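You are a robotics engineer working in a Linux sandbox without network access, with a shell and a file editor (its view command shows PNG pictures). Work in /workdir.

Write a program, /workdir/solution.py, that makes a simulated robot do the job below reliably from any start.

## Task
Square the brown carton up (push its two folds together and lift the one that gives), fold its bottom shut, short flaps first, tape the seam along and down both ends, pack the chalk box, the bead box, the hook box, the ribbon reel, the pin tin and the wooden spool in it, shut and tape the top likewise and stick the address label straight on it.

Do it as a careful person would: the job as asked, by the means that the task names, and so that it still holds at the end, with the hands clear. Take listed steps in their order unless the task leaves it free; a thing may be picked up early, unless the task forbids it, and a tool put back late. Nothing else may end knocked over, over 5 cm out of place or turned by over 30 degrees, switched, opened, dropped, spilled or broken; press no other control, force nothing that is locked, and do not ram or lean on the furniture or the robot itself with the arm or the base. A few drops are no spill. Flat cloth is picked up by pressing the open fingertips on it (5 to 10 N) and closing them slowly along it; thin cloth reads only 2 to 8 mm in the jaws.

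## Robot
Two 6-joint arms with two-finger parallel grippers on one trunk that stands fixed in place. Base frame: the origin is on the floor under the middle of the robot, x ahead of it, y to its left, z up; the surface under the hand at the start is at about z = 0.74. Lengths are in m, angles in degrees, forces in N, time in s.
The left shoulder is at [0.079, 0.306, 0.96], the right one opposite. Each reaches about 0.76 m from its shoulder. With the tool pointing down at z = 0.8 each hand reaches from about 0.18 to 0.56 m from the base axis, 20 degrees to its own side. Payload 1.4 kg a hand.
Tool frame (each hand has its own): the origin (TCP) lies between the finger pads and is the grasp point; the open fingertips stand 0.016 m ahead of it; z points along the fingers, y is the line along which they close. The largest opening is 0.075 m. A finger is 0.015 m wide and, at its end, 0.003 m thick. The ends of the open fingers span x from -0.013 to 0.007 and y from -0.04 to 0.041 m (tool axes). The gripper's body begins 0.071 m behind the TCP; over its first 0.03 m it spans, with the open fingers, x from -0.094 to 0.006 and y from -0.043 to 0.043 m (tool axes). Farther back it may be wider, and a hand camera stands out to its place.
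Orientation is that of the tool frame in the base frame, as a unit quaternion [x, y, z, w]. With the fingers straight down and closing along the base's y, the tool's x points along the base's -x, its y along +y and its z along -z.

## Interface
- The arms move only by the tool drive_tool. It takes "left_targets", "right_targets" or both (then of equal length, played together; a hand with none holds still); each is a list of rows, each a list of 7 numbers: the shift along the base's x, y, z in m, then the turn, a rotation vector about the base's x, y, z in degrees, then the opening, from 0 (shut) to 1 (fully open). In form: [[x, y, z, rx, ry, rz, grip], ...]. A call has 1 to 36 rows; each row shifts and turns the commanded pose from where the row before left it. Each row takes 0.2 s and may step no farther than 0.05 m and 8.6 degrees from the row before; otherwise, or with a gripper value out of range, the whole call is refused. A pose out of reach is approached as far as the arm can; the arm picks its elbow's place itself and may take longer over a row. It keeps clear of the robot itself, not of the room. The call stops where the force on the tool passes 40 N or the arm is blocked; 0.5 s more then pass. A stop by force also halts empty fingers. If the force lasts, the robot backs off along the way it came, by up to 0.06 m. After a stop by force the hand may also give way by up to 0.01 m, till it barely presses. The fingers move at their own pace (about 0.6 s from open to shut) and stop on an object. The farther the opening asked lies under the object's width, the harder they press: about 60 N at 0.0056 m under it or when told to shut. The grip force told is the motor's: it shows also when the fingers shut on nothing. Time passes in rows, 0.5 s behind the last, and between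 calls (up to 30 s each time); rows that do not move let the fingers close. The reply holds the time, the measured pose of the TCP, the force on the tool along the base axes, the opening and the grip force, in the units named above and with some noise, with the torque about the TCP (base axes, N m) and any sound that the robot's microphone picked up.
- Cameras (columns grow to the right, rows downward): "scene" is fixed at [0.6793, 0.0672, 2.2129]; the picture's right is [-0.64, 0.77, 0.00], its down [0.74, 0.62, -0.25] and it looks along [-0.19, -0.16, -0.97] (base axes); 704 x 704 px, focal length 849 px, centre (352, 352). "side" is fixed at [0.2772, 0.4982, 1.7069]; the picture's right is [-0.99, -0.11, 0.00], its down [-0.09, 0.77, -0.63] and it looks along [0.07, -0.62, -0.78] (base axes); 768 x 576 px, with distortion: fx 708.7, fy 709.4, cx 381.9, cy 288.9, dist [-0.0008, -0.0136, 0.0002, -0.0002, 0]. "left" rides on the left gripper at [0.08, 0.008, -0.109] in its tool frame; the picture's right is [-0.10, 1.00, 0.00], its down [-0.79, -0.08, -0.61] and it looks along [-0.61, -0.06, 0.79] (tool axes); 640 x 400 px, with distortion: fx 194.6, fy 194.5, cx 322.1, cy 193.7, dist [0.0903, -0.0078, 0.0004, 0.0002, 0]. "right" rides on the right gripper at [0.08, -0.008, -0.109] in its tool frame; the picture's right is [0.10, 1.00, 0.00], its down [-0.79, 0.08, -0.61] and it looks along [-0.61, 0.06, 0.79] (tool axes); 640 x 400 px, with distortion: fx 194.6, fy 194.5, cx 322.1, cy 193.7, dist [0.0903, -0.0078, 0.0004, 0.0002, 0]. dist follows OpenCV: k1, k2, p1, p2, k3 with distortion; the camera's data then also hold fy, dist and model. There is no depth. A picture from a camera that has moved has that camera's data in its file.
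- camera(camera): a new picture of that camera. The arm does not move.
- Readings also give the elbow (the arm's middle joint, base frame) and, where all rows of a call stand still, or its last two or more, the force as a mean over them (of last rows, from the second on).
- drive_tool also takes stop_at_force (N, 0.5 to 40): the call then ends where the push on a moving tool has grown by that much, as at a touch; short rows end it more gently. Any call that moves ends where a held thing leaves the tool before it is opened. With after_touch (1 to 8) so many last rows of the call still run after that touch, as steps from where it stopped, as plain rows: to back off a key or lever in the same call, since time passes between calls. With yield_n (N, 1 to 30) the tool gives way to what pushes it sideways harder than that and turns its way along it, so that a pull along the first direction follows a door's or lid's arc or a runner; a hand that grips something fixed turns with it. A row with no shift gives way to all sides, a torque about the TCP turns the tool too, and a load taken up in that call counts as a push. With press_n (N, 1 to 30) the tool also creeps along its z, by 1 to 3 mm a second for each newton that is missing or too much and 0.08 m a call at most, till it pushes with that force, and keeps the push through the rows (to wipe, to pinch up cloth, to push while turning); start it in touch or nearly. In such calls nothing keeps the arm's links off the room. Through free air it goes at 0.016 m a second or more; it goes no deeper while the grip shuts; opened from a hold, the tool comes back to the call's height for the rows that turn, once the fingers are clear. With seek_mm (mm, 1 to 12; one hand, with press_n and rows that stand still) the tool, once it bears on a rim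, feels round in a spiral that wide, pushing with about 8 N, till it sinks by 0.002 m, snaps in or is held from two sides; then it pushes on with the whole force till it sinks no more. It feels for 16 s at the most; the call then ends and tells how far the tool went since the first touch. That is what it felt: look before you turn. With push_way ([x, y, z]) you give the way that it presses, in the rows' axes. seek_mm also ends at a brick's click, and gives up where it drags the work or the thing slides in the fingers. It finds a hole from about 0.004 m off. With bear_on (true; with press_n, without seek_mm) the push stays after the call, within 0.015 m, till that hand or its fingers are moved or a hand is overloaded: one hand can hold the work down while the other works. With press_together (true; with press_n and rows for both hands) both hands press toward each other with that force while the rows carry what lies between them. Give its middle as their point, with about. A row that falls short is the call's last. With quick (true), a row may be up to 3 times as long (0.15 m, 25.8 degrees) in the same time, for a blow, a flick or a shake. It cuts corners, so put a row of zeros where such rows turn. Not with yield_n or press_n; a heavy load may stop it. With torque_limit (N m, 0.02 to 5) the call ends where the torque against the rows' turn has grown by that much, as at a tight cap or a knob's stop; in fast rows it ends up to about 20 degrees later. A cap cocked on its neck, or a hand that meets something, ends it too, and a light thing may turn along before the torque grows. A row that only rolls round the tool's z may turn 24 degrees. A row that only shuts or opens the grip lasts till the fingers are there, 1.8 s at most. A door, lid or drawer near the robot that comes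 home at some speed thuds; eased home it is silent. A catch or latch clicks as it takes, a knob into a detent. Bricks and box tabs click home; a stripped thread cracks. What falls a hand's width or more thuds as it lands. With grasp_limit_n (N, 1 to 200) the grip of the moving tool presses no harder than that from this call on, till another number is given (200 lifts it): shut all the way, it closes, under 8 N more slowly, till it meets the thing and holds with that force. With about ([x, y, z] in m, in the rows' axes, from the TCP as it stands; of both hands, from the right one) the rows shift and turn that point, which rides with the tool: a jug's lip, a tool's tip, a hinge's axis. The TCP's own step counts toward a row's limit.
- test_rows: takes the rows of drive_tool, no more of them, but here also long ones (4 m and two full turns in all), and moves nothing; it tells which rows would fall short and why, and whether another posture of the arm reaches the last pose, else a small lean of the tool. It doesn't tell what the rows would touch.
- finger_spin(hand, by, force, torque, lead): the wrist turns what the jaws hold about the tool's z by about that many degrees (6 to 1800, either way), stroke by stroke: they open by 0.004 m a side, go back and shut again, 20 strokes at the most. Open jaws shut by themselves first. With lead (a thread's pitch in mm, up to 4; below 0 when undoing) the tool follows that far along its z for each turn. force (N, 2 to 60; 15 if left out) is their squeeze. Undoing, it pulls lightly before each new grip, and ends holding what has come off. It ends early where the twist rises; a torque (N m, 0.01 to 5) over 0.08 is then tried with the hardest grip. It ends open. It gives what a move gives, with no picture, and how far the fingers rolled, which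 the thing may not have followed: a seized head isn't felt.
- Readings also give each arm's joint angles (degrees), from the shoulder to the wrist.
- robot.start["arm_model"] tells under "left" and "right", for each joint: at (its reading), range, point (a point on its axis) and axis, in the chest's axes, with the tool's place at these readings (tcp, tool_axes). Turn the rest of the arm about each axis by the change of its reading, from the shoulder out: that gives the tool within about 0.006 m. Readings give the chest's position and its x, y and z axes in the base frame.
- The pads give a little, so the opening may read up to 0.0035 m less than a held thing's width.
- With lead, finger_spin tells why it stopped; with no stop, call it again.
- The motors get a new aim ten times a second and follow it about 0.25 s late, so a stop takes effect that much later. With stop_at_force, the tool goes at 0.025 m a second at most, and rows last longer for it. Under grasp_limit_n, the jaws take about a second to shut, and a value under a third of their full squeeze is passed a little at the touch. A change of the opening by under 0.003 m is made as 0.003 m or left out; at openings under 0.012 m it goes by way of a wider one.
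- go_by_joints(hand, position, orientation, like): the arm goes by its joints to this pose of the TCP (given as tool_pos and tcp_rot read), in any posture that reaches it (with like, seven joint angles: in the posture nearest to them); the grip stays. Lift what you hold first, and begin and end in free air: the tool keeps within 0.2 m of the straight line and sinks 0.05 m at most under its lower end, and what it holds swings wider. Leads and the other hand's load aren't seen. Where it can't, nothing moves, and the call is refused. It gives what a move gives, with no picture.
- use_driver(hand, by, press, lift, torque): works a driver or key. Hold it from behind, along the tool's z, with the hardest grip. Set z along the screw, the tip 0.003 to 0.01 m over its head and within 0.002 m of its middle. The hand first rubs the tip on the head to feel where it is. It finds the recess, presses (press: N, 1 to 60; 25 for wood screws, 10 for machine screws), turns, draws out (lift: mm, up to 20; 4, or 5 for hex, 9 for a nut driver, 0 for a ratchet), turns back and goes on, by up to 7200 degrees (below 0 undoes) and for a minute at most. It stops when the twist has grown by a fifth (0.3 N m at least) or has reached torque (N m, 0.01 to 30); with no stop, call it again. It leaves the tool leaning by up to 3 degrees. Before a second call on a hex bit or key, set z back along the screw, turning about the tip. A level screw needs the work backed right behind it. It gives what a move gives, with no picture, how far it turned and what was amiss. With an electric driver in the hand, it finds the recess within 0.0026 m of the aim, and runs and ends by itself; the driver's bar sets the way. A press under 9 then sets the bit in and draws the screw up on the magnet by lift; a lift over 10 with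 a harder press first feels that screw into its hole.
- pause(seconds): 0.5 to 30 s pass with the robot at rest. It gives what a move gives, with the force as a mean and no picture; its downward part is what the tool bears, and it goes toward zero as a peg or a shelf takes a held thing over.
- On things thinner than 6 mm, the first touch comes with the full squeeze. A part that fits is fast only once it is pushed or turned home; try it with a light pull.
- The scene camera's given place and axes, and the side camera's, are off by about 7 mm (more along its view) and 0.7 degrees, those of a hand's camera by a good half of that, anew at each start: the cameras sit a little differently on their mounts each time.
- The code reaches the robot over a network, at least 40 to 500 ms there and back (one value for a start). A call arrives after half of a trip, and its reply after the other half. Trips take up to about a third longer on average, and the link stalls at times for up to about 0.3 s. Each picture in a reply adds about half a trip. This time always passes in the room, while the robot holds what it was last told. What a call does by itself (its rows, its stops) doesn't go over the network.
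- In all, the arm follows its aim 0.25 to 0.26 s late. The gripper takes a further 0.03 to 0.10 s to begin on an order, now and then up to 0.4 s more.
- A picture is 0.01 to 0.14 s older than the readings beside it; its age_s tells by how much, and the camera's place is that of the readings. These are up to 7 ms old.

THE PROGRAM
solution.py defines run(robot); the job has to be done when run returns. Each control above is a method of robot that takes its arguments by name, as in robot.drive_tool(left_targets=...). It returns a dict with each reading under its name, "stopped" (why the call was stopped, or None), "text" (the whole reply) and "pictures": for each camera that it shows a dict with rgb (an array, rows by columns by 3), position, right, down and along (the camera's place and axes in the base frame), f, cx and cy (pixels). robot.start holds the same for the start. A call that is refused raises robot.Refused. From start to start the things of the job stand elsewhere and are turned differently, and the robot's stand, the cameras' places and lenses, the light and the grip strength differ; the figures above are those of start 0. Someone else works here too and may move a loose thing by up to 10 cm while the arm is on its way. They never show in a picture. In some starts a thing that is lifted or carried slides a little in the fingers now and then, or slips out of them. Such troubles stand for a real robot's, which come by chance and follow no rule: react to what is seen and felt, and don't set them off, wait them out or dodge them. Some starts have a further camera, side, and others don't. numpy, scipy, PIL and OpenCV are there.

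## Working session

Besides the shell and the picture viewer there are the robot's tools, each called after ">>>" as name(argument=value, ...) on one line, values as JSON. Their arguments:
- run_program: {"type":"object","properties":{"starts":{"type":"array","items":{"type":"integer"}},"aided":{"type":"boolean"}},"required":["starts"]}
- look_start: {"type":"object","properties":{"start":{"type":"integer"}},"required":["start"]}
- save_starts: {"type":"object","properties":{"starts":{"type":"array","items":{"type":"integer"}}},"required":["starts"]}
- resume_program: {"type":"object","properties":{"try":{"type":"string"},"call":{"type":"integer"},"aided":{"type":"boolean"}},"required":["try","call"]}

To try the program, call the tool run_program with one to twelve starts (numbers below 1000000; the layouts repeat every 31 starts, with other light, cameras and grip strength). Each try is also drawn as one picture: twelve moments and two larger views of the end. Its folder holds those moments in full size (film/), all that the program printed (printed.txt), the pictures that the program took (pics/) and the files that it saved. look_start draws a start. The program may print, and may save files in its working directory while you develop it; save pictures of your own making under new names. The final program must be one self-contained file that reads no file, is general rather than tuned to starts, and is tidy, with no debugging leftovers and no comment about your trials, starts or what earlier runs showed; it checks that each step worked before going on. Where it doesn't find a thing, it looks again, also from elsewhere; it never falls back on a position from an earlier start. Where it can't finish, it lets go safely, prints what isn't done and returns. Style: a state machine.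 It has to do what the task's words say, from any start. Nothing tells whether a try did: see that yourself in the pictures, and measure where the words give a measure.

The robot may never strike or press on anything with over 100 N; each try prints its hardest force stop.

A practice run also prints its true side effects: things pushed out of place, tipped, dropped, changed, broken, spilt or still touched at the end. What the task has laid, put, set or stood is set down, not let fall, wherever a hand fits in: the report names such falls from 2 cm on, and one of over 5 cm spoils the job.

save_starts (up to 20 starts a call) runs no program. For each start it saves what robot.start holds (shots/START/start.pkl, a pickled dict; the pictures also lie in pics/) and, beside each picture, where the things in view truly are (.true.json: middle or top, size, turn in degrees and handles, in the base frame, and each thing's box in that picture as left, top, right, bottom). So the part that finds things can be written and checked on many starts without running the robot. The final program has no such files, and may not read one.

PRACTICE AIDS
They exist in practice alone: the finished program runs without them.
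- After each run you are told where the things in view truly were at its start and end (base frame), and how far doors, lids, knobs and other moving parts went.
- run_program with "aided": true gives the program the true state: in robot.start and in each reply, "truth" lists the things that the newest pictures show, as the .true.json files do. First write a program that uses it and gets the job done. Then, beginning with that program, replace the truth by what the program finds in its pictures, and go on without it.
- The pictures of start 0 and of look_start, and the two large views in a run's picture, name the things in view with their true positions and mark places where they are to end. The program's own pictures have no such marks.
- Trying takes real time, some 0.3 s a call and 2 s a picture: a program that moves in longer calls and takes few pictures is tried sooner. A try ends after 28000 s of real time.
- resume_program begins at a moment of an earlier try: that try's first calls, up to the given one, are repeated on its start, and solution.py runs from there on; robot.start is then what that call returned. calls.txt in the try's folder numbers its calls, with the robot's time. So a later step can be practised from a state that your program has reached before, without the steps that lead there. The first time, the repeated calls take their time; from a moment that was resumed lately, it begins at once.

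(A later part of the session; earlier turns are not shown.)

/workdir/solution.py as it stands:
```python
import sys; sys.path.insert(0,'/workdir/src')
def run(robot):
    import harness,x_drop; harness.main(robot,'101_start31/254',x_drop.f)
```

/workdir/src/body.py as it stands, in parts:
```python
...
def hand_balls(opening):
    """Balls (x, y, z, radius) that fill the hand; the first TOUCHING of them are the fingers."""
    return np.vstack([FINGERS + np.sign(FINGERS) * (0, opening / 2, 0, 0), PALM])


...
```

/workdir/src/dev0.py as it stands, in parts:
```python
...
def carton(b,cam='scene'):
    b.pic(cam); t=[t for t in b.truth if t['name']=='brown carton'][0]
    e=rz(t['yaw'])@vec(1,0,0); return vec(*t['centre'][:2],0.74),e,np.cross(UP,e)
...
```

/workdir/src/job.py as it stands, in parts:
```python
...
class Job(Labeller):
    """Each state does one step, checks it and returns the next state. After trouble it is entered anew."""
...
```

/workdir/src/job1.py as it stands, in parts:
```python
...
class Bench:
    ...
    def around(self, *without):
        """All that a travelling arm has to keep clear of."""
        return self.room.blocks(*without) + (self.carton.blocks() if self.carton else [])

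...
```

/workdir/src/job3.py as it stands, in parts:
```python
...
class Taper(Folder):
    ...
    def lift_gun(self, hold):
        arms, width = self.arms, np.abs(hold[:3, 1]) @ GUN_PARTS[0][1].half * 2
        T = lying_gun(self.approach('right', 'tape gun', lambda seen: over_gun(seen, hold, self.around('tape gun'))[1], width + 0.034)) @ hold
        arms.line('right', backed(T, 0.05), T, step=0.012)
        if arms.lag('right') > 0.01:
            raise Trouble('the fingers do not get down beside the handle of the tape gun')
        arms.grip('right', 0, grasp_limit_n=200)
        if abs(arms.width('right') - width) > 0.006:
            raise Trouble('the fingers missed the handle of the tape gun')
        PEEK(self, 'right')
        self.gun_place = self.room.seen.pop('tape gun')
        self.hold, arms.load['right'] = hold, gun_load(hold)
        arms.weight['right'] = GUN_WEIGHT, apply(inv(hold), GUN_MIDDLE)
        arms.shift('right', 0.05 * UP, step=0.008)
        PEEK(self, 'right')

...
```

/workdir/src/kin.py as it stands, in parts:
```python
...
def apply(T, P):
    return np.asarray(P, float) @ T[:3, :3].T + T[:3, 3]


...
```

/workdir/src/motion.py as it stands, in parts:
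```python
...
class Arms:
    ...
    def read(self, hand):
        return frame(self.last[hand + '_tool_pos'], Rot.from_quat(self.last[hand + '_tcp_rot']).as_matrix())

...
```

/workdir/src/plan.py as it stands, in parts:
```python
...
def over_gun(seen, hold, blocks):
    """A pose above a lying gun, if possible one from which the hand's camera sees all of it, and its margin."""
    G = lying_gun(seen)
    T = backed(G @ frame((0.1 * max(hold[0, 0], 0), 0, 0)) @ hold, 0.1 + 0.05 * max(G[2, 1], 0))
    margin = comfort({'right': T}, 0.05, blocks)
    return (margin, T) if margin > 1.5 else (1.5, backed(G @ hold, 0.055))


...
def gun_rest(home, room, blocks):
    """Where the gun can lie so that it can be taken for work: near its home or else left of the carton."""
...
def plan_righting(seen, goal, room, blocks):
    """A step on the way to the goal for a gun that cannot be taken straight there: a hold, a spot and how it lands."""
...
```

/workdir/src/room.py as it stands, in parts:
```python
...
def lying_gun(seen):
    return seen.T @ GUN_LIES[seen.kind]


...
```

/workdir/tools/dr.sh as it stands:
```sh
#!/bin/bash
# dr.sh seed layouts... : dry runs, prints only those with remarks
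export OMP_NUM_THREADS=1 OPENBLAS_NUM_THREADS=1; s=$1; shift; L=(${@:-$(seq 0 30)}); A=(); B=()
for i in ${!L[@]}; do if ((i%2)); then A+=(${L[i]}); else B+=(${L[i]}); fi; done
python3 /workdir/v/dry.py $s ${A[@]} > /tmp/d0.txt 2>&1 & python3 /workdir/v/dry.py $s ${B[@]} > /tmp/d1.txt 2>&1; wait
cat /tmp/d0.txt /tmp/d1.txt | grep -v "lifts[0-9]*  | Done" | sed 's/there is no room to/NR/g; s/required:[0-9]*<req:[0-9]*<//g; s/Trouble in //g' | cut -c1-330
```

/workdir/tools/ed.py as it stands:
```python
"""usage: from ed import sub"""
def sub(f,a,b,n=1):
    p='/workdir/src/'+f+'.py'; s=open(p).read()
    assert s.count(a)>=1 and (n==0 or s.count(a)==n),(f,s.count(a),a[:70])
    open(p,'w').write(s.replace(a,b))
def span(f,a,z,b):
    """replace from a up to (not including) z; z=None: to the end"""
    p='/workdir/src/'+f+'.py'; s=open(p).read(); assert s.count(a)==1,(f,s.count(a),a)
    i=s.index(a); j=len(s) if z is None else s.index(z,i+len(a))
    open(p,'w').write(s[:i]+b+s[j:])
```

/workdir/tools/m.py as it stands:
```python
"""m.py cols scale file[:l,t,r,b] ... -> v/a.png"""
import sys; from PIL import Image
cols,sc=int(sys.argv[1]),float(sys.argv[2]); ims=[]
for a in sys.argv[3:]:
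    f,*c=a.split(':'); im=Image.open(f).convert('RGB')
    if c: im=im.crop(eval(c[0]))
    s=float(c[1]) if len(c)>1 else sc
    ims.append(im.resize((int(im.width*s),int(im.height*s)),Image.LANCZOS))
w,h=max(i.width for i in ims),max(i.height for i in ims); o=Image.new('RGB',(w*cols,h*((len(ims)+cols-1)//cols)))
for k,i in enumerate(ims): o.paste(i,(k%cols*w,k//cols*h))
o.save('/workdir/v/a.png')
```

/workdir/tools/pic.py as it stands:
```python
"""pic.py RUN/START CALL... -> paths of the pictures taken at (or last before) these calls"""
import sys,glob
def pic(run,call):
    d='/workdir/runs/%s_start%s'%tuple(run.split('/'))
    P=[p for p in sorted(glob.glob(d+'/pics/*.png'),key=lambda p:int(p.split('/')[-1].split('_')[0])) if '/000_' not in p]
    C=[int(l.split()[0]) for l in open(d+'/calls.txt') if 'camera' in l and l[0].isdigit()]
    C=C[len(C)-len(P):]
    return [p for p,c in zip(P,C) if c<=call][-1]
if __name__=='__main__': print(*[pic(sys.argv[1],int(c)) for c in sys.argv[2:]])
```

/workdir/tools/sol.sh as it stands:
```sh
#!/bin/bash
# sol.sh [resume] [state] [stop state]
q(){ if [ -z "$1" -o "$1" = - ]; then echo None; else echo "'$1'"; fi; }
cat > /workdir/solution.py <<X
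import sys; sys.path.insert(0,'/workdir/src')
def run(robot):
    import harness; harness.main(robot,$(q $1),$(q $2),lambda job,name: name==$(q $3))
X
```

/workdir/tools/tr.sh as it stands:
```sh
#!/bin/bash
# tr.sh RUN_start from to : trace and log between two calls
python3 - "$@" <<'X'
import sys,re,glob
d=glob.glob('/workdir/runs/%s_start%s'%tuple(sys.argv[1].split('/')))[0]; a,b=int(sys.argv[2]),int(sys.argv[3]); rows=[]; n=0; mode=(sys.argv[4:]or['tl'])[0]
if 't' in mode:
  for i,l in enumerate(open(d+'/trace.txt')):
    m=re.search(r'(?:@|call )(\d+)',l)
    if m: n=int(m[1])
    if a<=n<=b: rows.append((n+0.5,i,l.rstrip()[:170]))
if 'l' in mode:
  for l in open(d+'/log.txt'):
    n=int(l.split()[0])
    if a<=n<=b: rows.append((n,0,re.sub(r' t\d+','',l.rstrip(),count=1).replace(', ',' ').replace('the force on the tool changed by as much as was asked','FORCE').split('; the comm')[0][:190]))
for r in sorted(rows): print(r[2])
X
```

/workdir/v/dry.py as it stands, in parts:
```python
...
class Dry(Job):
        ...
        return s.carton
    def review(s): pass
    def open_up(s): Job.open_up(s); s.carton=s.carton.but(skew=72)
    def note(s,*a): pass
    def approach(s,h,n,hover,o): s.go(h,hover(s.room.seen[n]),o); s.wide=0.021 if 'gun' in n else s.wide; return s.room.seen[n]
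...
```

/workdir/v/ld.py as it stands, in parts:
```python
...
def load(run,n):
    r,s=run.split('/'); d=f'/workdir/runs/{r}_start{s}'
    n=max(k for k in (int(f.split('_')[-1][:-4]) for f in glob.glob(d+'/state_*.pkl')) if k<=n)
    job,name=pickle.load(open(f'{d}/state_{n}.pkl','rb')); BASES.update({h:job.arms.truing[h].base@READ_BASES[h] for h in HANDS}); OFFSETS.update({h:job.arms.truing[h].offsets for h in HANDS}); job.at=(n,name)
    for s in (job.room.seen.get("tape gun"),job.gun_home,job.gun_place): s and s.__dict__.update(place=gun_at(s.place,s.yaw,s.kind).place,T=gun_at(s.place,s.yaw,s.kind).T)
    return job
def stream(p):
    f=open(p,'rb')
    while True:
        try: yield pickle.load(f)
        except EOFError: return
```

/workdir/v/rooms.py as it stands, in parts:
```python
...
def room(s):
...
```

```bash
cd /workdir; python3 - <<'EOF'
s=open('v/dry.py').read()
s=s.replace("    def review(s): pass\n","    def review(s): pass\n    def open_up(s): Job.open_up(s); s.carton=s.carton.but(skew=72)\n")
open('v/dry.py','w').write(s)
EOF
(tools/dr.sh 3 > v/dry_out.txt 2>&1 &)
```

```text
(no output)
```

>>> resume_program(try="101_start31", call=254, aided=true)

```text
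start 31: the program ran to its end; ended at 1076 s after 245 calls; force stops 0; side effects: none; picture: runs/106_start31/film.png
truly, at the start (base frame, m): brown carton middle [0.423, -0.264, 0.742], turned -107.0 degrees; chalk box middle [0.294, -0.007, 0.752], turned 137.0 degrees; brown carton inside top [0.38, -0.251, 0.818], turned -107.0 degrees; bead box middle [0.376, -0.071, 0.757], turned 95.0 degrees; hook box middle [0.298, 0.081, 0.75], turned -151.0 degrees; ribbon reel middle [0.388, 0.104, 0.754], turned 149.0 degrees; pin tin middle [0.472, 0.024, 0.753], turned 16.0 degrees; wooden spool middle [0.301, -0.103, 0.76], turned 169.0 degrees; address label middle [0.65, -0.001, 0.815], turned -119.0 degrees; cone holder middle [0.348, 0.375, 0.757], turned -97.0 degrees; cone holder middle [0.341, 0.316, 0.757], turned -97.0 degrees; felt pad middle [0.357, 0.451, 0.744], turned -97.0 degrees; cone holder middle [0.334, 0.256, 0.757], turned -97.0 degrees; brown carton left bottom flap middle [0.352, -0.205, 0.748], turned to 0.0 degrees (shut 90.0, open 0.0); thread guide bar middle [0.44, 0.405, 0.746], turned -97.0 degrees; brown carton front bottom flap middle [0.338, -0.238, 0.742], turned to 0.0 degrees (shut 90.0, open 0.0)
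truly, at the end (base frame, m): brown carton middle [0.385, -0.227, 0.866], turned -60.0 degrees; chalk box middle [0.294, -0.007, 0.752], turned 137.0 degrees; brown carton inside top [0.451, -0.188, 0.911], turned -60.0 degrees; bead box middle [0.371, -0.054, 0.757], turned 105.0 degrees; hook box middle [0.298, 0.081, 0.75], turned -151.0 degrees; ribbon reel middle [0.388, 0.104, 0.754], turned 149.0 degrees; pin tin middle [0.472, 0.024, 0.753], turned 16.0 degrees; wooden spool middle [0.369, 0.04, 0.76], turned 129.0 degrees; address label middle [0.65, -0.001, 0.815], turned -119.0 degrees; brown carton front bottom flap middle [0.407, -0.213, 0.945], turned to 44.0 degrees (shut 90.0, open 0.0); cone holder middle [0.348, 0.375, 0.757], turned -97.0 degrees; brown carton back bottom flap middle [0.498, -0.168, 0.945], turned to 43.1 degrees (shut 90.0, open 0.0); brown carton left bottom flap middle [0.414, -0.128, 0.914], turned to 89.3 degrees (shut 90.0, open 0.0); brown carton right bottom flap middle [0.491, -0.253, 0.914], turned to 89.2 degrees (shut 90.0, open 0.0); felt pad middle [0.357, 0.451, 0.744], turned -97.0 degrees; cone holder middle [0.341, 0.316, 0.757], turned -97.0 degrees
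truly, parts that move: brown carton left bottom flap turns from 90 (shut) to 0 (open) degrees: 0 at the start, 0 to 89.3 on the way, 89.3 at the end; brown carton front bottom flap turns from 90 (shut) to 0 (open) degrees: 0 at the start, 0 to 44.2 on the way, 44 at the end; brown carton left wall turns from 90 (shut) to 0 (open) degrees: 87.4 at the start, 87.4 to 87.4 on the way, 87.4 at the end; brown carton back bottom flap turns from 90 (shut) to 0 (open) degrees: 43.3 at the start, 43.1 to 43.3 on the way, 43.1 at the end; brown carton back wall turns from 90 (shut) to 0 (open) degrees: 92.6 at the start, 92.6 to 92.6 on the way, 92.6 at the end; brown carton left top flap turns from 90 (shut) to 0 (open) degrees: 0 at the start, 0 to 1.1 on the way, 1.1 at the end; brown carton right wall turns from 90 (shut) to 0 (open) degrees: 87.4 at the start, 87.4 to 87.4 on the way, 87.4 at the end; brown carton right bottom flap turns from 90 (shut) to 0 (open) degrees: 89.2 at the start, 89.2 to 89.2 on the way, 89.2 at the end
@257 tape: dropped at 25/38
@268 Done move  on its roll [ 0.533 -0.677] 100 0.9
@275 Done move  upside down [ 0.31  -0.512] 8 0.82
@294 Done move  on its roll [ 0.332 -0.543] -82 0.92
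@310 Done move  [ 0.336 -0.525] -66 0.95
@333 tape: dropped at 36/38
@356 Done move  upside down [ 0.491 -0.6  ] 114 0.81
@358 take_gun: the tape gun is not where it was seen
@368 Done move  upside down [ 0.478 -0.612] 111 0.69
@385 Done move  on its roll [ 0.452 -0.623] 159 0.88
@401 Done move  [ 0.457 -0.607] 168 0.94
@424 tape: dropped at 17/40
@434 Done move  [ 0.546 -0.576] 134 0.96
@457 tape: dropped at 36/38
@468 Done move  on its roll [ 0.594 -0.589] 85 0.93
@475 Done move  upside down [ 0.527 -0.584] 87 0.81
@481 take_gun: the fingers do not get down beside the handle of the tape gun
@491 Done move  upside down [ 0.525 -0.587] 87 0.47
@496 take_gun: the tape gun is not where it was seen
@496 CRASH   File "/workdir/src/job.py", line 305, in run
    state, upset = self.regroup(state), False
                   ~~~~~~~~~~~~^^^^^^^
  File "/workdir/src/x_drop.py", line 20, in regroup
    if c[0]>1: raise ValueError('stuck')
               ^^^^^^^^^^^^^^^^^^^^^^^^^
ValueError: stuck

END call 499 t1069 cpu148 mem173 [0.385,
```

```bash
cd /workdir; cat v/dry_out.txt; tools/tr.sh 106/31 468 499 tl | cut -c1-220 | head -70; python3 tools/pic.py 106/31 $(seq 474 496)
```

```text
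1 t1375 cpu26 lifts13 press the short flaps 3 | Done.
3 t1357 cpu18 lifts12 nowatch | Done.
15 t1253 cpu16 lifts10 bend a flap 3 | Done.
27 t1287 cpu31 lifts10 square the carton 2 | Done.
  see@468 wooden spool scene 0.70 [3 0] 0
== take_gun call 468 t950 cpu93
Done move  on its roll [ 0.594 -0.589] 85 0.93
    drag tape gun on its roll [ 0.5939 -0.5891  0.7708] 84.5938
469 go:46<drag:63 R14 [0.6018 -0.4628 0.8958] F[-2.9 1.4 0.2] w0.0000
470 drag:65<move_gun:57 R25 [0.4872 -0.4335 0.8339] F[2.3 0.6 -0.7] w0.0000
  peek@471 [-1  1  0] y-60.0 t90 sk87 bB43 fB44 lB89 rT1
472 drag:67<move_gun:57 R7 [0.5238 -0.4428 0.8945] F[-0.7 0.9 -0.1] w0.0000
473 park:39<move_gun:58 L18 [0.3149 0.4164 1.0778] F[0.0 0.3 -0.9] w0.0000
474 park:39<move_gun:58 R13 [0.3122 -0.2752 1.1906] F[0.4 0.1 -0.7] w0.0000
  see@475 tape gun scene 0.35 [-22 204] 44
  see@475 tape gun on its roll scene 0.44 None None
  see@475 tape gun on its roller scene 0.38 None None
== take_gun call 475 t980 cpu99
Done move  upside down [ 0.527 -0.584] 87 0.81
    righting tape gun upside down [ 0.5269 -0.5841  0.766 ] 86.6921 [ 0.49   -0.545   0.7708] -120 (0.025, 15)
476 go:46<approach:116 R17 [0.528 -0.5777 0.8666] F[-3.8 0.9 0.2] w0.0557
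  see@477 tape gun right 0.18 [-51   1] 19
  see@477 tape gun on its roll right 0.36 None None
  see@477 tape gun on its roller right 0.37 None None
  see@477 tape gun upside down right 0.47 None None
478 park:39<approach:120 R18 [0.3078 -0.2768 1.1893] F[0.3 -0.2 1.3] w0.0557
  see@479 tape gun scene 0.35 [-16 201] 44
  see@479 tape gun on its roll scene 0.45 None None
  see@479 tape gun on its roller scene 0.31 None None
Trouble in take_gun: the fingers do not get down beside the handle of the tape gun
480 go:46<approach:127 R17 [0.5281 -0.5818 0.8689] F[1.6 -1.5 0.8] w0.0557
481 lift_gun:15<move_gun:52 R10 [0.5229 -0.6039 0.7906] F[1.6 7.2 25.8] w0.0557
   at call 481 lift_gun:17<move_gun:52<move:14<take_gun:146
482 free_hands:250<regroup:271 L4 [0.3178 0.4159 1.0773] F[0.0 0.5 0.0] w0.0000
483 free_hands:250<regroup:271 R4 [0.5236 -0.6046 0.7948] F[1.9 1.7 8.6] w0.0557
484 free_hands:256<regroup:271 R3 [0.5233 -0.606 0.8205] F[0.0 0.7 -1.0] w0.0557
485 park:39<free_hands:260 R19 [0.3105 -0.2758 1.1901] F[-0.3 -0.6 0.2] w0.0557
486 locate:178<regroup:275 L18 [0.3575 -0.0174 1.041] F[0.3 -0.5 0.9] w0.0000
487 locate:178<regroup:275 R6 [0.3377 -0.2734 1.0877] F[0.0 0.2 0.4] w0.0557
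  fit@490 slr (0.452 -0.191 -60) sk87 L92 R92 N45 F44 sup0.84 n579 | [-2  1  0] y-60.0 t90 sk87 bB43 fB44 lB89 lT1 rB89
== take_gun call 491 t1051 cpu141
Done move  upside down [ 0.525 -0.587] 87 0.47
    righting tape gun upside down [ 0.5249 -0.5871  0.766 ] 86.7525 [ 0.49   -0.545   0.7708] -120 (0.025, 15)
492 go:46<approach:116 R13 [0.5224 -0.5785 0.866] F[2.6 -1.0 0.6] w0.0557
  see@493 tape gun right 0.19 [-44  39] 20
  see@493 tape gun on its roll right 0.38 None None
  see@493 tape gun on its roller right 0.35 None None
  see@493 tape gun upside down right 0.51 None None
494 park:39<approach:120 L18 [0.3137 0.4177 1.0779] F[-0.1 -0.2 -1.4] w0.0000
495 park:39<approach:120 R17 [0.3095 -0.2778 1.1929] F[0.3 -0.1 -0.6] w0.0557
  see@496 tape gun scene 0.34 [-12 207] 40
  see@496 tape gun on its roll scene 0.45 None None
  see@496 tape gun on its roller scene 0.32 None None
Trouble in take_gun: the tape gun is not where it was seen
   at call 496 approach:125<lift_gun:14<move_gun:52<move:14<take_gun:146
CRASH   File "/workdir/src/job.py", line 305, in run
    state, upset = self.regroup(state), False
                   ~~~~~~~~~~~~^^^^^^^
  File "/workdir/src/x_drop.py", line 20, in regroup
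    if c[0]>1: raise ValueError('stuck')
               ^^^^^^^^^^^^^^^^^^^^^^^^^
ValueError: stuck

END call 499 t1069 cpu148 mem173 [0.385, -0.227, 0.866] y-60.0 t90 bB43 fB44 lB89 rB89
/workdir/runs/106_start31/pics/519_right.png /workdir/runs/106_start31/pics/523_scene.png /workdir/runs/106_start31/pics/523_scene.png /workdir/runs/106_start31/pics/525_right.png /workdir/runs/106_start31/pics/525_right.png /workdir/runs/106_start31/pics/527_scene.png /workdir/runs/106_start31/pics/527_scene.png /workdir/runs/106_start31/pics/527_scene.png /workdir/runs/106_start31/pics/527_scene.png /workdir/runs/106_start31/pics/527_scene.png /workdir/runs/106_start31/pics/527_scene.png /workdir/runs/106_start31/pics/527_scene.png /workdir/runs/106_start31/pics/527_scene.png /workdir/runs/106_start31/pics/527_scene.png /workdir/runs/106_start31/pics/537_scene.png /workdir/runs/106_start31/pics/538_left.png /workdir/runs/106_start31/pics/539_right.png /workdir/runs/106_start31/pics/540_scene.png /workdir/runs/106_start31/pics/540_scene.png /workdir/runs/106_start31/pics/542_right.png /workdir/runs/106_start31/pics/542_right.png /workdir/runs/106_start31/pics/542_right.png /workdir/runs/106_start31/pics/545_scene.png
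```

```bash
cd /workdir; P=runs/106_start31/pics; python3 tools/m.py 2 1.2 $P/525_right.png $P/542_right.png $P/527_scene.png:0,0,320,300 $P/545_scene.png:0,0,320,300
```

```text
(no output)
```

View /workdir/v/a.png

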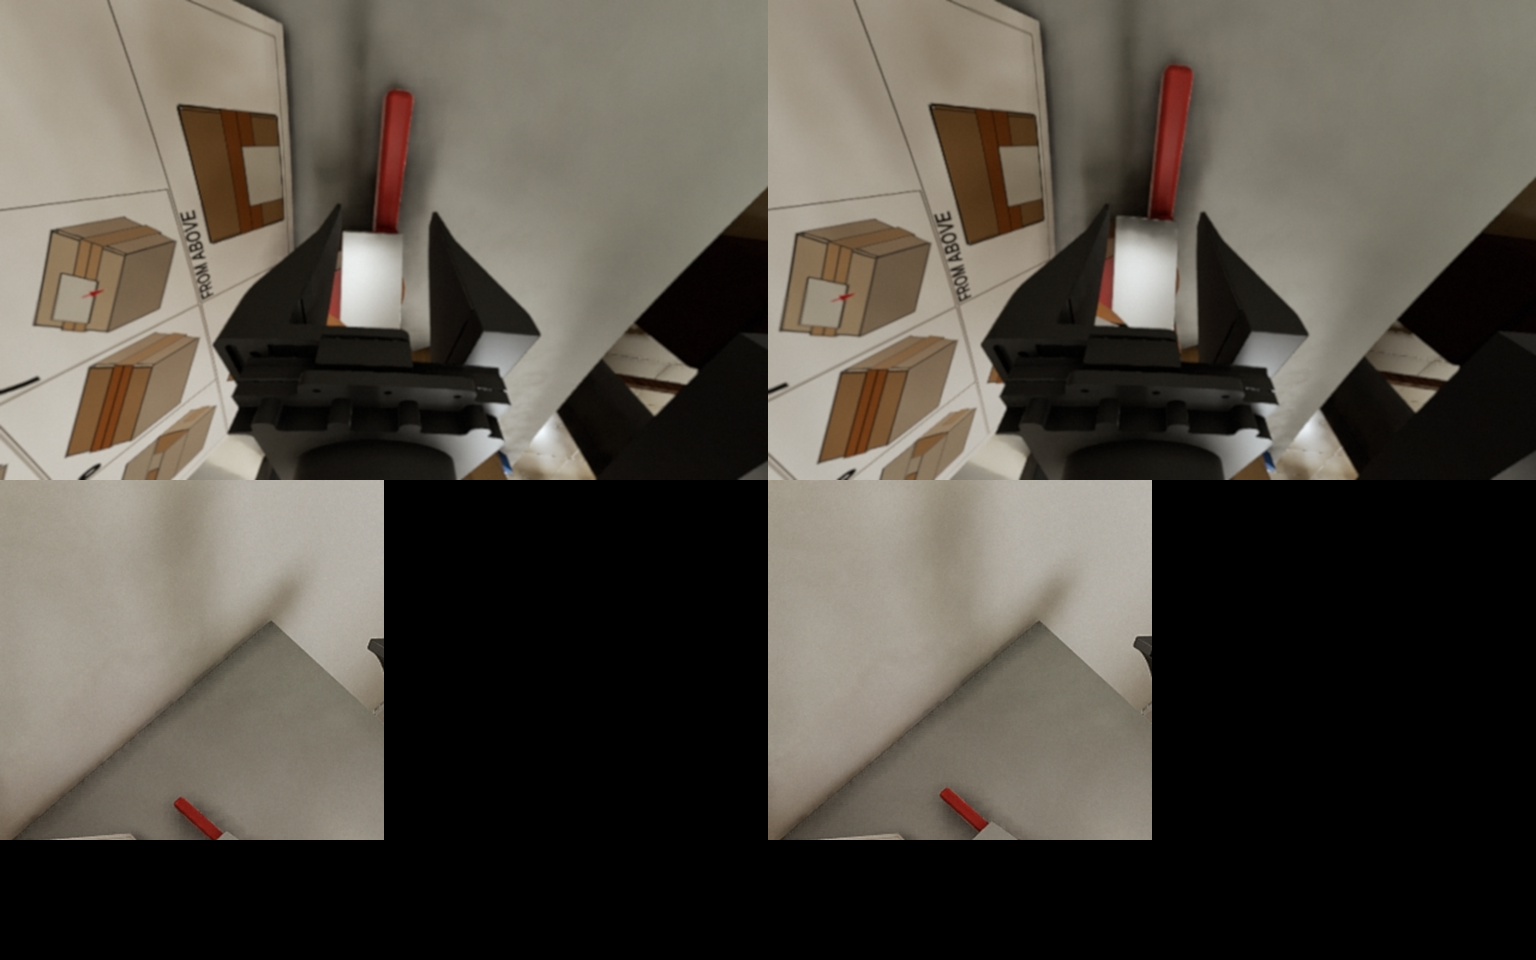

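```bash
cd /workdir; cat v/ld.py; cat > v/t1.py <<'EOF'
import sys; sys.path[:0]=['/workdir/src','/workdir/v']
from ld import *
from job import *
np.set_printoptions(precision=4,suppress=True)
j=load('106/31',475)
seen=j.room.seen['tape gun']; blocks=j.around('tape gun')
goal=gun_rest(j.gun_home,j.room,blocks)[1]
m,r=plan_righting(seen,goal,j.room,blocks)
hold=r[0]; print(m,hold)
T=lying_gun(seen)@hold
print(T, j.arms.aim('right',T))
b=hand_balls(0.055); print(np.column_stack([apply(hold,b[:,:3]),b[:,3]])[::2])
EOF
python3 v/t1.py
```

```text
import sys,pickle,glob,time; sys.path.insert(0,'/workdir/src'); sys.path.insert(0,'/workdir/v')
from job import *
np.set_printoptions(precision=3,suppress=True,linewidth=200)
def load(run,n):
    r,s=run.split('/'); d=f'/workdir/runs/{r}_start{s}'
    n=max(k for k in (int(f.split('_')[-1][:-4]) for f in glob.glob(d+'/state_*.pkl')) if k<=n)
    job,name=pickle.load(open(f'{d}/state_{n}.pkl','rb')); BASES.update({h:job.arms.truing[h].base@READ_BASES[h] for h in HANDS}); OFFSETS.update({h:job.arms.truing[h].offsets for h in HANDS}); job.at=(n,name)
    for s in (job.room.seen.get("tape gun"),job.gun_home,job.gun_place): s and s.__dict__.update(place=gun_at(s.place,s.yaw,s.kind).place,T=gun_at(s.place,s.yaw,s.kind).T)
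    return job
def stream(p):
    f=open(p,'rb')
    while True:
        try: yield pickle.load(f)
        except EOFError: return
6.8958243785235425 [[-0.9848  0.     -0.1736 -0.005 ]
 [-0.     -1.      0.      0.    ]
 [-0.1736  0.      0.9848  0.    ]
 [ 0.      0.      0.      1.    ]]
[[-0.0568 -0.9983 -0.01    0.5266]
 [-0.9832  0.0577 -0.1734 -0.5891]
 [ 0.1736  0.     -0.9848  0.766 ]
 [ 0.      0.      0.      1.    ]] [[-0.0883 -0.996   0.0101  0.5247]
 [-0.9797  0.085  -0.1816 -0.5952]
 [ 0.18   -0.026  -0.9833  0.7699]
 [ 0.      0.      0.      1.    ]]
[[-0.0071 -0.029   0.0118  0.004 ]
 [-0.003  -0.0295  0.0003  0.005 ]
 [ 0.0017 -0.0305 -0.0151  0.007 ]
 [ 0.0052 -0.0335 -0.0348  0.009 ]
 [ 0.0276 -0.0325 -0.0349  0.009 ]
 [ 0.0123 -0.0385 -0.0579  0.013 ]
 [ 0.0389 -0.0385 -0.0532  0.013 ]
 [ 0.0675 -0.0355 -0.0542  0.011 ]
 [ 0.0934 -0.0315 -0.0568  0.01  ]
 [ 0.0233  0.025  -0.0854  0.021 ]
 [ 0.0538  0.025  -0.08    0.021 ]
 [ 0.0843  0.025  -0.0746  0.021 ]
 [ 0.0588 -0.     -0.1086  0.032 ]
 [ 0.0138 -0.     -0.1064  0.01  ]
 [-0.0387 -0.     -0.1258  0.01  ]]
```

```bash
cd /workdir; cat src/harness.py | head -70; cat > v/t1.py <<'EOF'
import sys; sys.path[:0]=['/workdir/src','/workdir/v']
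from ld import *
for r in stream('runs/106_start31/calls.pkl'):
    if r[0] in (480,481,483): print([x if not isinstance(x,dict) else {k:v for k,v in x.items() if k.startswith('right') and 'targ' not in k} for x in r])
EOF
python3 v/t1.py
```

```text
"""dev harness: counts calls, checkpoints, logs fits against the truth"""
import sys,pickle,time,traceback,builtins,os,resource
sys.path.insert(0,'/workdir/src')
import job as J, vision, find
from job import *
np.set_printoptions(suppress=True,linewidth=200)
class Spy:
    def __init__(s,robot,n=0): s.r=robot; s.n=n; s.start=robot.start; s.Refused=robot.Refused; s.truth={}; s.fresh={}; s.t=0; s.pics=0
    def __getattr__(s,k):
        if k.startswith('__') or k=='r': raise AttributeError(k)
        def call(**kw):
            r=getattr(s.r,k)(**kw); s.n+=1; s.t=r.get('time_s',s.t)
            if k=='camera':
                s.pics+=1; new={t['name'].replace('brown carton','C'):t for t in r.get('truth') or []}; s.truth.update(new); s.fresh.update(new); s.lastpic=(s.pics,kw['camera'])
                r['pictures'][kw['camera']]['id']=s.pics
            else:
                pickle.dump((s.n,k,kw,{a:b for a,b in r.items() if a not in('pictures','truth','text')}),open('calls.pkl','ab'))
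                s.fresh={}; f=sys._getframe(1); w=[]
                while f and len(w)<12: w.append('%s:%d'%(f.f_code.co_name,f.f_lineno)) if 'job' in f.f_code.co_filename else None; f=f.f_back
                extra=[l for l in r['text'].split('\n') if not l.startswith(('left_','right_','time','chest')) and 'joints allow' not in l]
                open('log.txt','a').write('%d t%.0f %s %s %s\n'%(s.n,s.t,'<'.join(w[:2]),' '.join('%s%d %s F%s w%.4f'%(h[0].upper(),len(kw[h+'_targets']),r[h+'_tool_pos'],r[h+'_force'],r[h+'_grip_width']) for h in HANDS if h+'_targets' in kw),' '.join(extra)[:200]))
            return r
        return call
    def __reduce__(s): return (int,())
def short(k): return k[2:].replace(' flap','').replace(' bottom','B').replace(' top','T').replace('front','f').replace('back','b').replace('left','l').replace('right','r')
def told(spy,C=None):
    t=spy.fresh; o=[]
    if 'C' in t:
        c=t['C']; o.append('%s y%s t%s'%(np.round((C.T[:3,3]+(WIDTH*C.g+BOARD/2*C.f if C.sealed else -BOARD/2*C.f)-c['centre'])*1000).astype(int) if C else c['centre'],c.get('yaw'),c.get('tilt')))
    w=[x['now'] if 'back' not in k else 180-x['now'] for k,x in t.items() if 'wall' in k and 'now' in x]
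    if w: o.append('sk%.0f'%w[0])
    o+=['%s%.0f'%(short(k),x['now']) for k,x in sorted(t.items()) if 'flap' in k and abs(x['now'])>0.9]
    return ' '.join(o)
def main(robot,resume=None,state=None,stop=None):
    real=builtins.print
    def quiet(*a,**k):
        t=' '.join(map(str,a)); open('trace.txt','a').write(t+'\n')
        if t.startswith(('Trouble','Done','Not done','While','CRASH')): real(('@%d '%SPY.n+t.replace('Trouble in ',''))[:700 if t[0]=='C' else 110])
        if t.startswith('END'): real(t[:40])
    builtins.print=quiet
    if resume:
        run,n=resume.split('/'); import glob
        job,name=pickle.load(open(glob.glob(f'/workdir/runs/{run}*/state_{n}.pkl')[0],'rb')); spy=Spy(robot,int(n)); job.arms.robot=job.eyes.robot=spy; BASES.update({h:job.arms.truing[h].base@READ_BASES[h] for h in HANDS}); OFFSETS.update({h:job.arms.truing[h].offsets for h in HANDS})
    else: spy=Spy(robot); job=Job(spy); name='survey'
    builtins.SPY=spy
    for k,v in dict(slippery=[],packed=[],held=None,label=None,labelled=False,guesses=[],seams=1,relays=0).items(): job.__dict__.setdefault(k,v)
    job.__dict__.setdefault('fallen',set()); job.__dict__.setdefault('bumps',[])
    if isinstance(job.packed,list): job.packed={n:slot_blocks(n,SLOTS[n]) for n in job.packed}
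    for n,s in [*job.room.seen.items(),('tape gun',job.gun_home)]: s and s.__dict__.setdefault('kind',n)
    job.troubles=(Trouble,robot.Refused)
    for s in (job.room.seen.get('tape gun'),job.gun_home,job.gun_place): s and s.__dict__.update(place=gun_at(s.place,s.yaw,s.kind).place,T=gun_at(s.place,s.yaw,s.kind).T)
    builtins.BLAME=lambda: print('   at call',spy.n,'<'.join('%s:%d'%(f.name,f.lineno) for f in traceback.extract_tb(sys.exc_info()[2])[:0:-1]))
    class Done(BaseException): pass
    def check(job,st):
        tr=job.troubles; job.troubles=None; pickle.dump((job,st.__name__),open('state_%d.pkl'%spy.n,'wb')); job.troubles=tr; print('==',st.__name__,'call',spy.n,'t%.0f'%spy.t,'cpu%.0f'%time.process_time())
        if stop and stop(job,st.__name__): raise Done
    builtins.CHECKPOINT=check
    def peek(job,cam='scene'):
        spy.camera(camera=cam); g=spy.fresh.get('red tape gun'); x=''
        if g and job.hold is not None:
            G=job.arms.pose('right')@inv(job.hold); x='gun err(uvw) %s y%s t%s | est y%.0f t%.0f'%(np.round((apply(inv(G),g['centre'])-(.0937,.0165,0))*1000).astype(int),g.get('yaw'),g.get('tilt'),azimuth(G[:3,0]),math.degrees(math.acos(G[2,2])))
        print('  peek@%d'%spy.n,told(spy,job.carton),x)
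    builtins.PEEK=peek
    vi=View.__init__
    def vinit(s,p): vi(s,p); s.id=p.get('id')
    View.__init__=vinit
    fi=Fit.__init__
    def finit(s,shape,spread,views,*a):
        fi(s,shape,spread,views,*a); C=s.shape
        pickle.dump((spy.n,shape,spread,[(v.id,v.T,v.hidden,v.spread,v.pivot) for v in views],C,s.moves,dict(spy.fresh)),open('fits.pkl','ab'))
[480, 'drive_tool', {}, {'right_tool_pos': [0.5281, -0.5818, 0.8689], 'right_tcp_rot': [-0.671, 0.736, -0.073, -0.052], 'right_force': [1.6, -1.5, 0.8], 'right_torque': [0.01, 0.02, -0.04], 'right_grip_width': 0.0557, 'right_grasp_force': 0.1, 'right_joint angles': [-24.0, 62.8, 0.0, 37.0, 74.9, 98.9, -109.2], 'right_elbow': [0.2931, -0.4041, 1.0811], "right joints allow a turn about the tool's z of": [10.0, 0.0]}]
[481, 'drive_tool', {}, {'right_tool_pos': [0.5229, -0.6039, 0.7906], 'right_tcp_rot': [-0.67, 0.733, -0.084, -0.081], 'right_force': [1.6, 7.2, 25.8], 'right_torque': [0.33, 0.68, -0.26], 'right_grip_width': 0.0557, 'right_grasp_force': 0.1, 'right_joint angles': [-25.4, 67.0, 0.0, 47.6, 59.8, 102.2, -110.8], 'right_elbow': [0.2979, -0.4131, 1.0629], "right joints allow a turn about the tool's z of": [30.0, 0.0]}]
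[483, 'drive_tool', {}, {'right_tool_pos': [0.5236, -0.6046, 0.7948], 'right_tcp_rot': [-0.669, 0.733, -0.088, -0.087], 'right_force': [1.9, 1.7, 8.6], 'right_mean force': [0.83, 2.99, 8.22], 'right_torque': [0.09, 0.25, -0.1], 'right_grip_width': 0.0557, 'right_grasp_force': 0.1, 'right_joint angles': [-25.3, 67.0, 0.0, 46.9, 60.4, 103.1, -110.8], 'right_elbow': [0.298, -0.4121, 1.063], "right joints allow a turn about the tool's z of": [30.0, 0.0]}]
```

```bash
cd /workdir; sed -n 70,92p src/harness.py; cat v/items.py | head -20; cat > v/t1.py <<'EOF'
import sys; sys.path[:0]=['/workdir/src','/workdir/v']
from ld import *
for r in stream('runs/106_start31/finds.pkl'):
    if r[0] in (475,477,479,493,496) and 'upside' in str(r[1]): print([x.__dict__ if isinstance(x,Sighting) else x for x in r if not isinstance(x,tuple)])
EOF
python3 v/t1.py | cut -c1-700
```

```text
        pickle.dump((spy.n,shape,spread,[(v.id,v.T,v.hidden,v.spread,v.pivot) for v in views],C,s.moves,dict(spy.fresh)),open('fits.pkl','ab'))
        if spread[0]>1e-5: print('  fit@%d %s (%.3f %.3f %.0f) sk%.0f %s sup%.2f n%d |'%(spy.n,''.join(v.camera[0] for v in views),*C.middle[:2],C.yaw,C.skew,' '.join('%s%.0f'%kv for kv in C.flaps.items() if abs(kv[1])>0.9),s.support,s.found),told(spy,C))
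    Fit.__init__=finit
    import job1
    cal=job1.calibrate
    def cal2(S,m): r=cal(S,m); print('  cal',np.round(r[2]).astype(int),np.round(twist(r[1],m),3)); return r
    job1.calibrate=cal2
    se=find.search
    def search2(view,name,*a,**k):
        S=se(view,name,*a,**k); base=next((n for n in ITEMS if name.startswith(n)),name); t=spy.truth.get({'label':'address label','stuck label':'address label','hanging label':'address label','tape gun':'red tape gun'}.get(name,base))
        e=t and np.round((S.place-(vec(*t['centre'])+(rz(t['yaw'])@vec(-.0937,-.0165,0) if name=='tape gun' else 0)))[:2]*1000).astype(int)
        pickle.dump((spy.n,name,a[:4],k,(view.id,view.T,view.hidden,view.spread,view.pivot),S,t),open('finds.pkl','ab'))
        if name!=base and S.score<0.55: pass
        elif S.score<0.7 and name!='rod block' or view.camera!='scene' or (t and np.abs(e).max()>5 and name!='rod block'): print('  see@%d'%spy.n,name,view.camera,'%.2f'%S.score,e,t and STENCILS[name].period and round(wrap(S.yaw-t['yaw'],STENCILS[name].period)))
        return S
    for m in list(sys.modules.values()):
        if getattr(m,'search',None) is se: m.search=search2
    try: job.run(getattr(job,state or name) if not callable(state) else type(job.run)(state,job))
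    except Done: pass
    except Exception:
        print('CRASH',''.join(traceback.format_exc().splitlines(True)[-7:]))
    for c in ('scene','left','right'): spy.camera(camera=c)
    print('END call',spy.n,'t%.0f'%spy.t,'cpu%.0f'%time.process_time(),'mem%d'%(resource.getrusage(0).ru_maxrss/1024),told(spy))
from ld import *
import json
from PIL import Image
def getview(d,rec):
    id,T,hidden,spread,pivot=rec
    f=glob.glob(f'{d}/pics/*.png'); f=sorted(f,key=lambda p:int(p.split('/')[-1].split('_')[0]))
    n=[int(p.split('/')[-1].split('_')[0]) for p in f]; f=[p for p,k in zip(f,n) if k>(n[0] if n[1]-n[0]!=1 else 0)][id-1]
    j=json.load(open(f[:-4]+'.json')); j['rgb']=np.array(Image.open(f).convert('RGB'))
    for k in ('fx',):
        if 'f' not in j: j['f']=j[k]
    v=View(j); v.T=T; v.hidden=hidden; v.rgb=j['rgb']; v.camera=f.split('_')[-1][:-4]; v.file=f
    return v
def cases(pat):
    for d in sorted(glob.glob('/workdir/runs/'+pat)):
        done=set()
        for n,name,a,k,rec,S,t in stream(d+'/finds.pkl'):
            base=next((x for x in ITEMS if name.startswith(x)),None)
            if base and t and (rec[0],base) not in done:
                done.add((rec[0],base)); yield d,n,base,rec,t
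[475, 'tape gun upside down', {}, {'kind': 'tape gun upside down', 'place': array([ 0.527, -0.584,  0.766]), 'yaw': 86.69214290877657, 'score': 0.8097797632217407, 'T': array([[ 0.058, -0.998,  0.   ,  0.527],
       [ 0.998,  0.058,  0.   , -0.584],
       [ 0.   ,  0.   ,  1.   ,  0.766],
       [ 0.   ,  0.   ,  0.   ,  1.   ]])}, None]
[477, 'tape gun upside down', {}, {'kind': 'tape gun upside down', 'place': array([ 0.525, -0.587,  0.766]), 'yaw': 86.75252651848778, 'score': 0.46978485584259033, 'T': array([[ 0.057, -0.998,  0.   ,  0.525],
       [ 0.998,  0.057,  0.   , -0.587],
       [ 0.   ,  0.   ,  1.   ,  0.766],
       [ 0.   ,  0.   ,  0.   ,  1.   ]])}, None]
[479, 'tape gun upside down', {}, {'kind': 'tape gun upside down', 'place': array([ 0.517, -0.584,  0.766]), 'yaw': 86.14075509562375, 'score': 0.7861576080322266, 'T': array([[ 0.067, -0.998,  0.   ,  0.517],
       [ 0.998,  0.067,  0.   , -0.584],
       [ 0.   ,  0.   ,  1.   ,  0.766],
       [ 0.   ,  0.   ,  0.   ,  1.   ]])}, None]
[493, 'tape gun upside down', {}, {'kind': 'tape gun upside down', 'place': array([ 0.512, -0.6  ,  0.766]), 'yaw': 87.45249275819286, 'score': 0.5088531374931335, 'T': array([[ 0.044, -0.999,  0.   ,  0.512],
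       [ 0.999,  0.044,  0.   , -0.6  ],
       [ 0.   ,  0.   ,  1.   ,  0.766],
       [ 0.   ,  0.   ,  0.   ,  1.   ]])}, None]
[496, 'tape gun upside down', {}, {'kind': 'tape gun upside down', 'place': array([ 0.507, -0.599,  0.766]), 'yaw': 85.5615560753411, 'score': 0.8069298267364502, 'T': array([[ 0.077, -0.997,  0.   ,  0.507],
       [ 0.997,  0.077,  0.   , -0.599],
       [ 0.   ,  0.   ,  1.   ,  0.766],
       [ 0.   ,  0.   ,  0.   ,  1.   ]])}, None]
```

```bash
cd /workdir; cat > v/e1.py <<'EOF'
import sys; sys.path.insert(0,'tools')
from ed import *
sub('job3','''        T = lying_gun(self.approach('right', 'tape gun', lambda seen: over_gun(seen, hold, self.around('tape gun'))[1], width + 0.034)) @ hold
''','''        opening = OPEN if 'tape gun' in self.fallen else width + 0.034
        T = lying_gun(self.approach('right', 'tape gun', lambda seen: over_gun(seen, hold, self.around('tape gun'))[1], opening)) @ hold
''')
EOF
python3 v/e1.py; tools/sol.sh; cat solution.py; free -m
```

```text
import sys; sys.path.insert(0,'/workdir/src')
def run(robot):
    import harness; harness.main(robot,None,None,lambda job,name: name==None)
               total        used        free      shared  buff/cache   available
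Mem:            3984         377        3516          13         342        3606
Swap:              0           0           0
```

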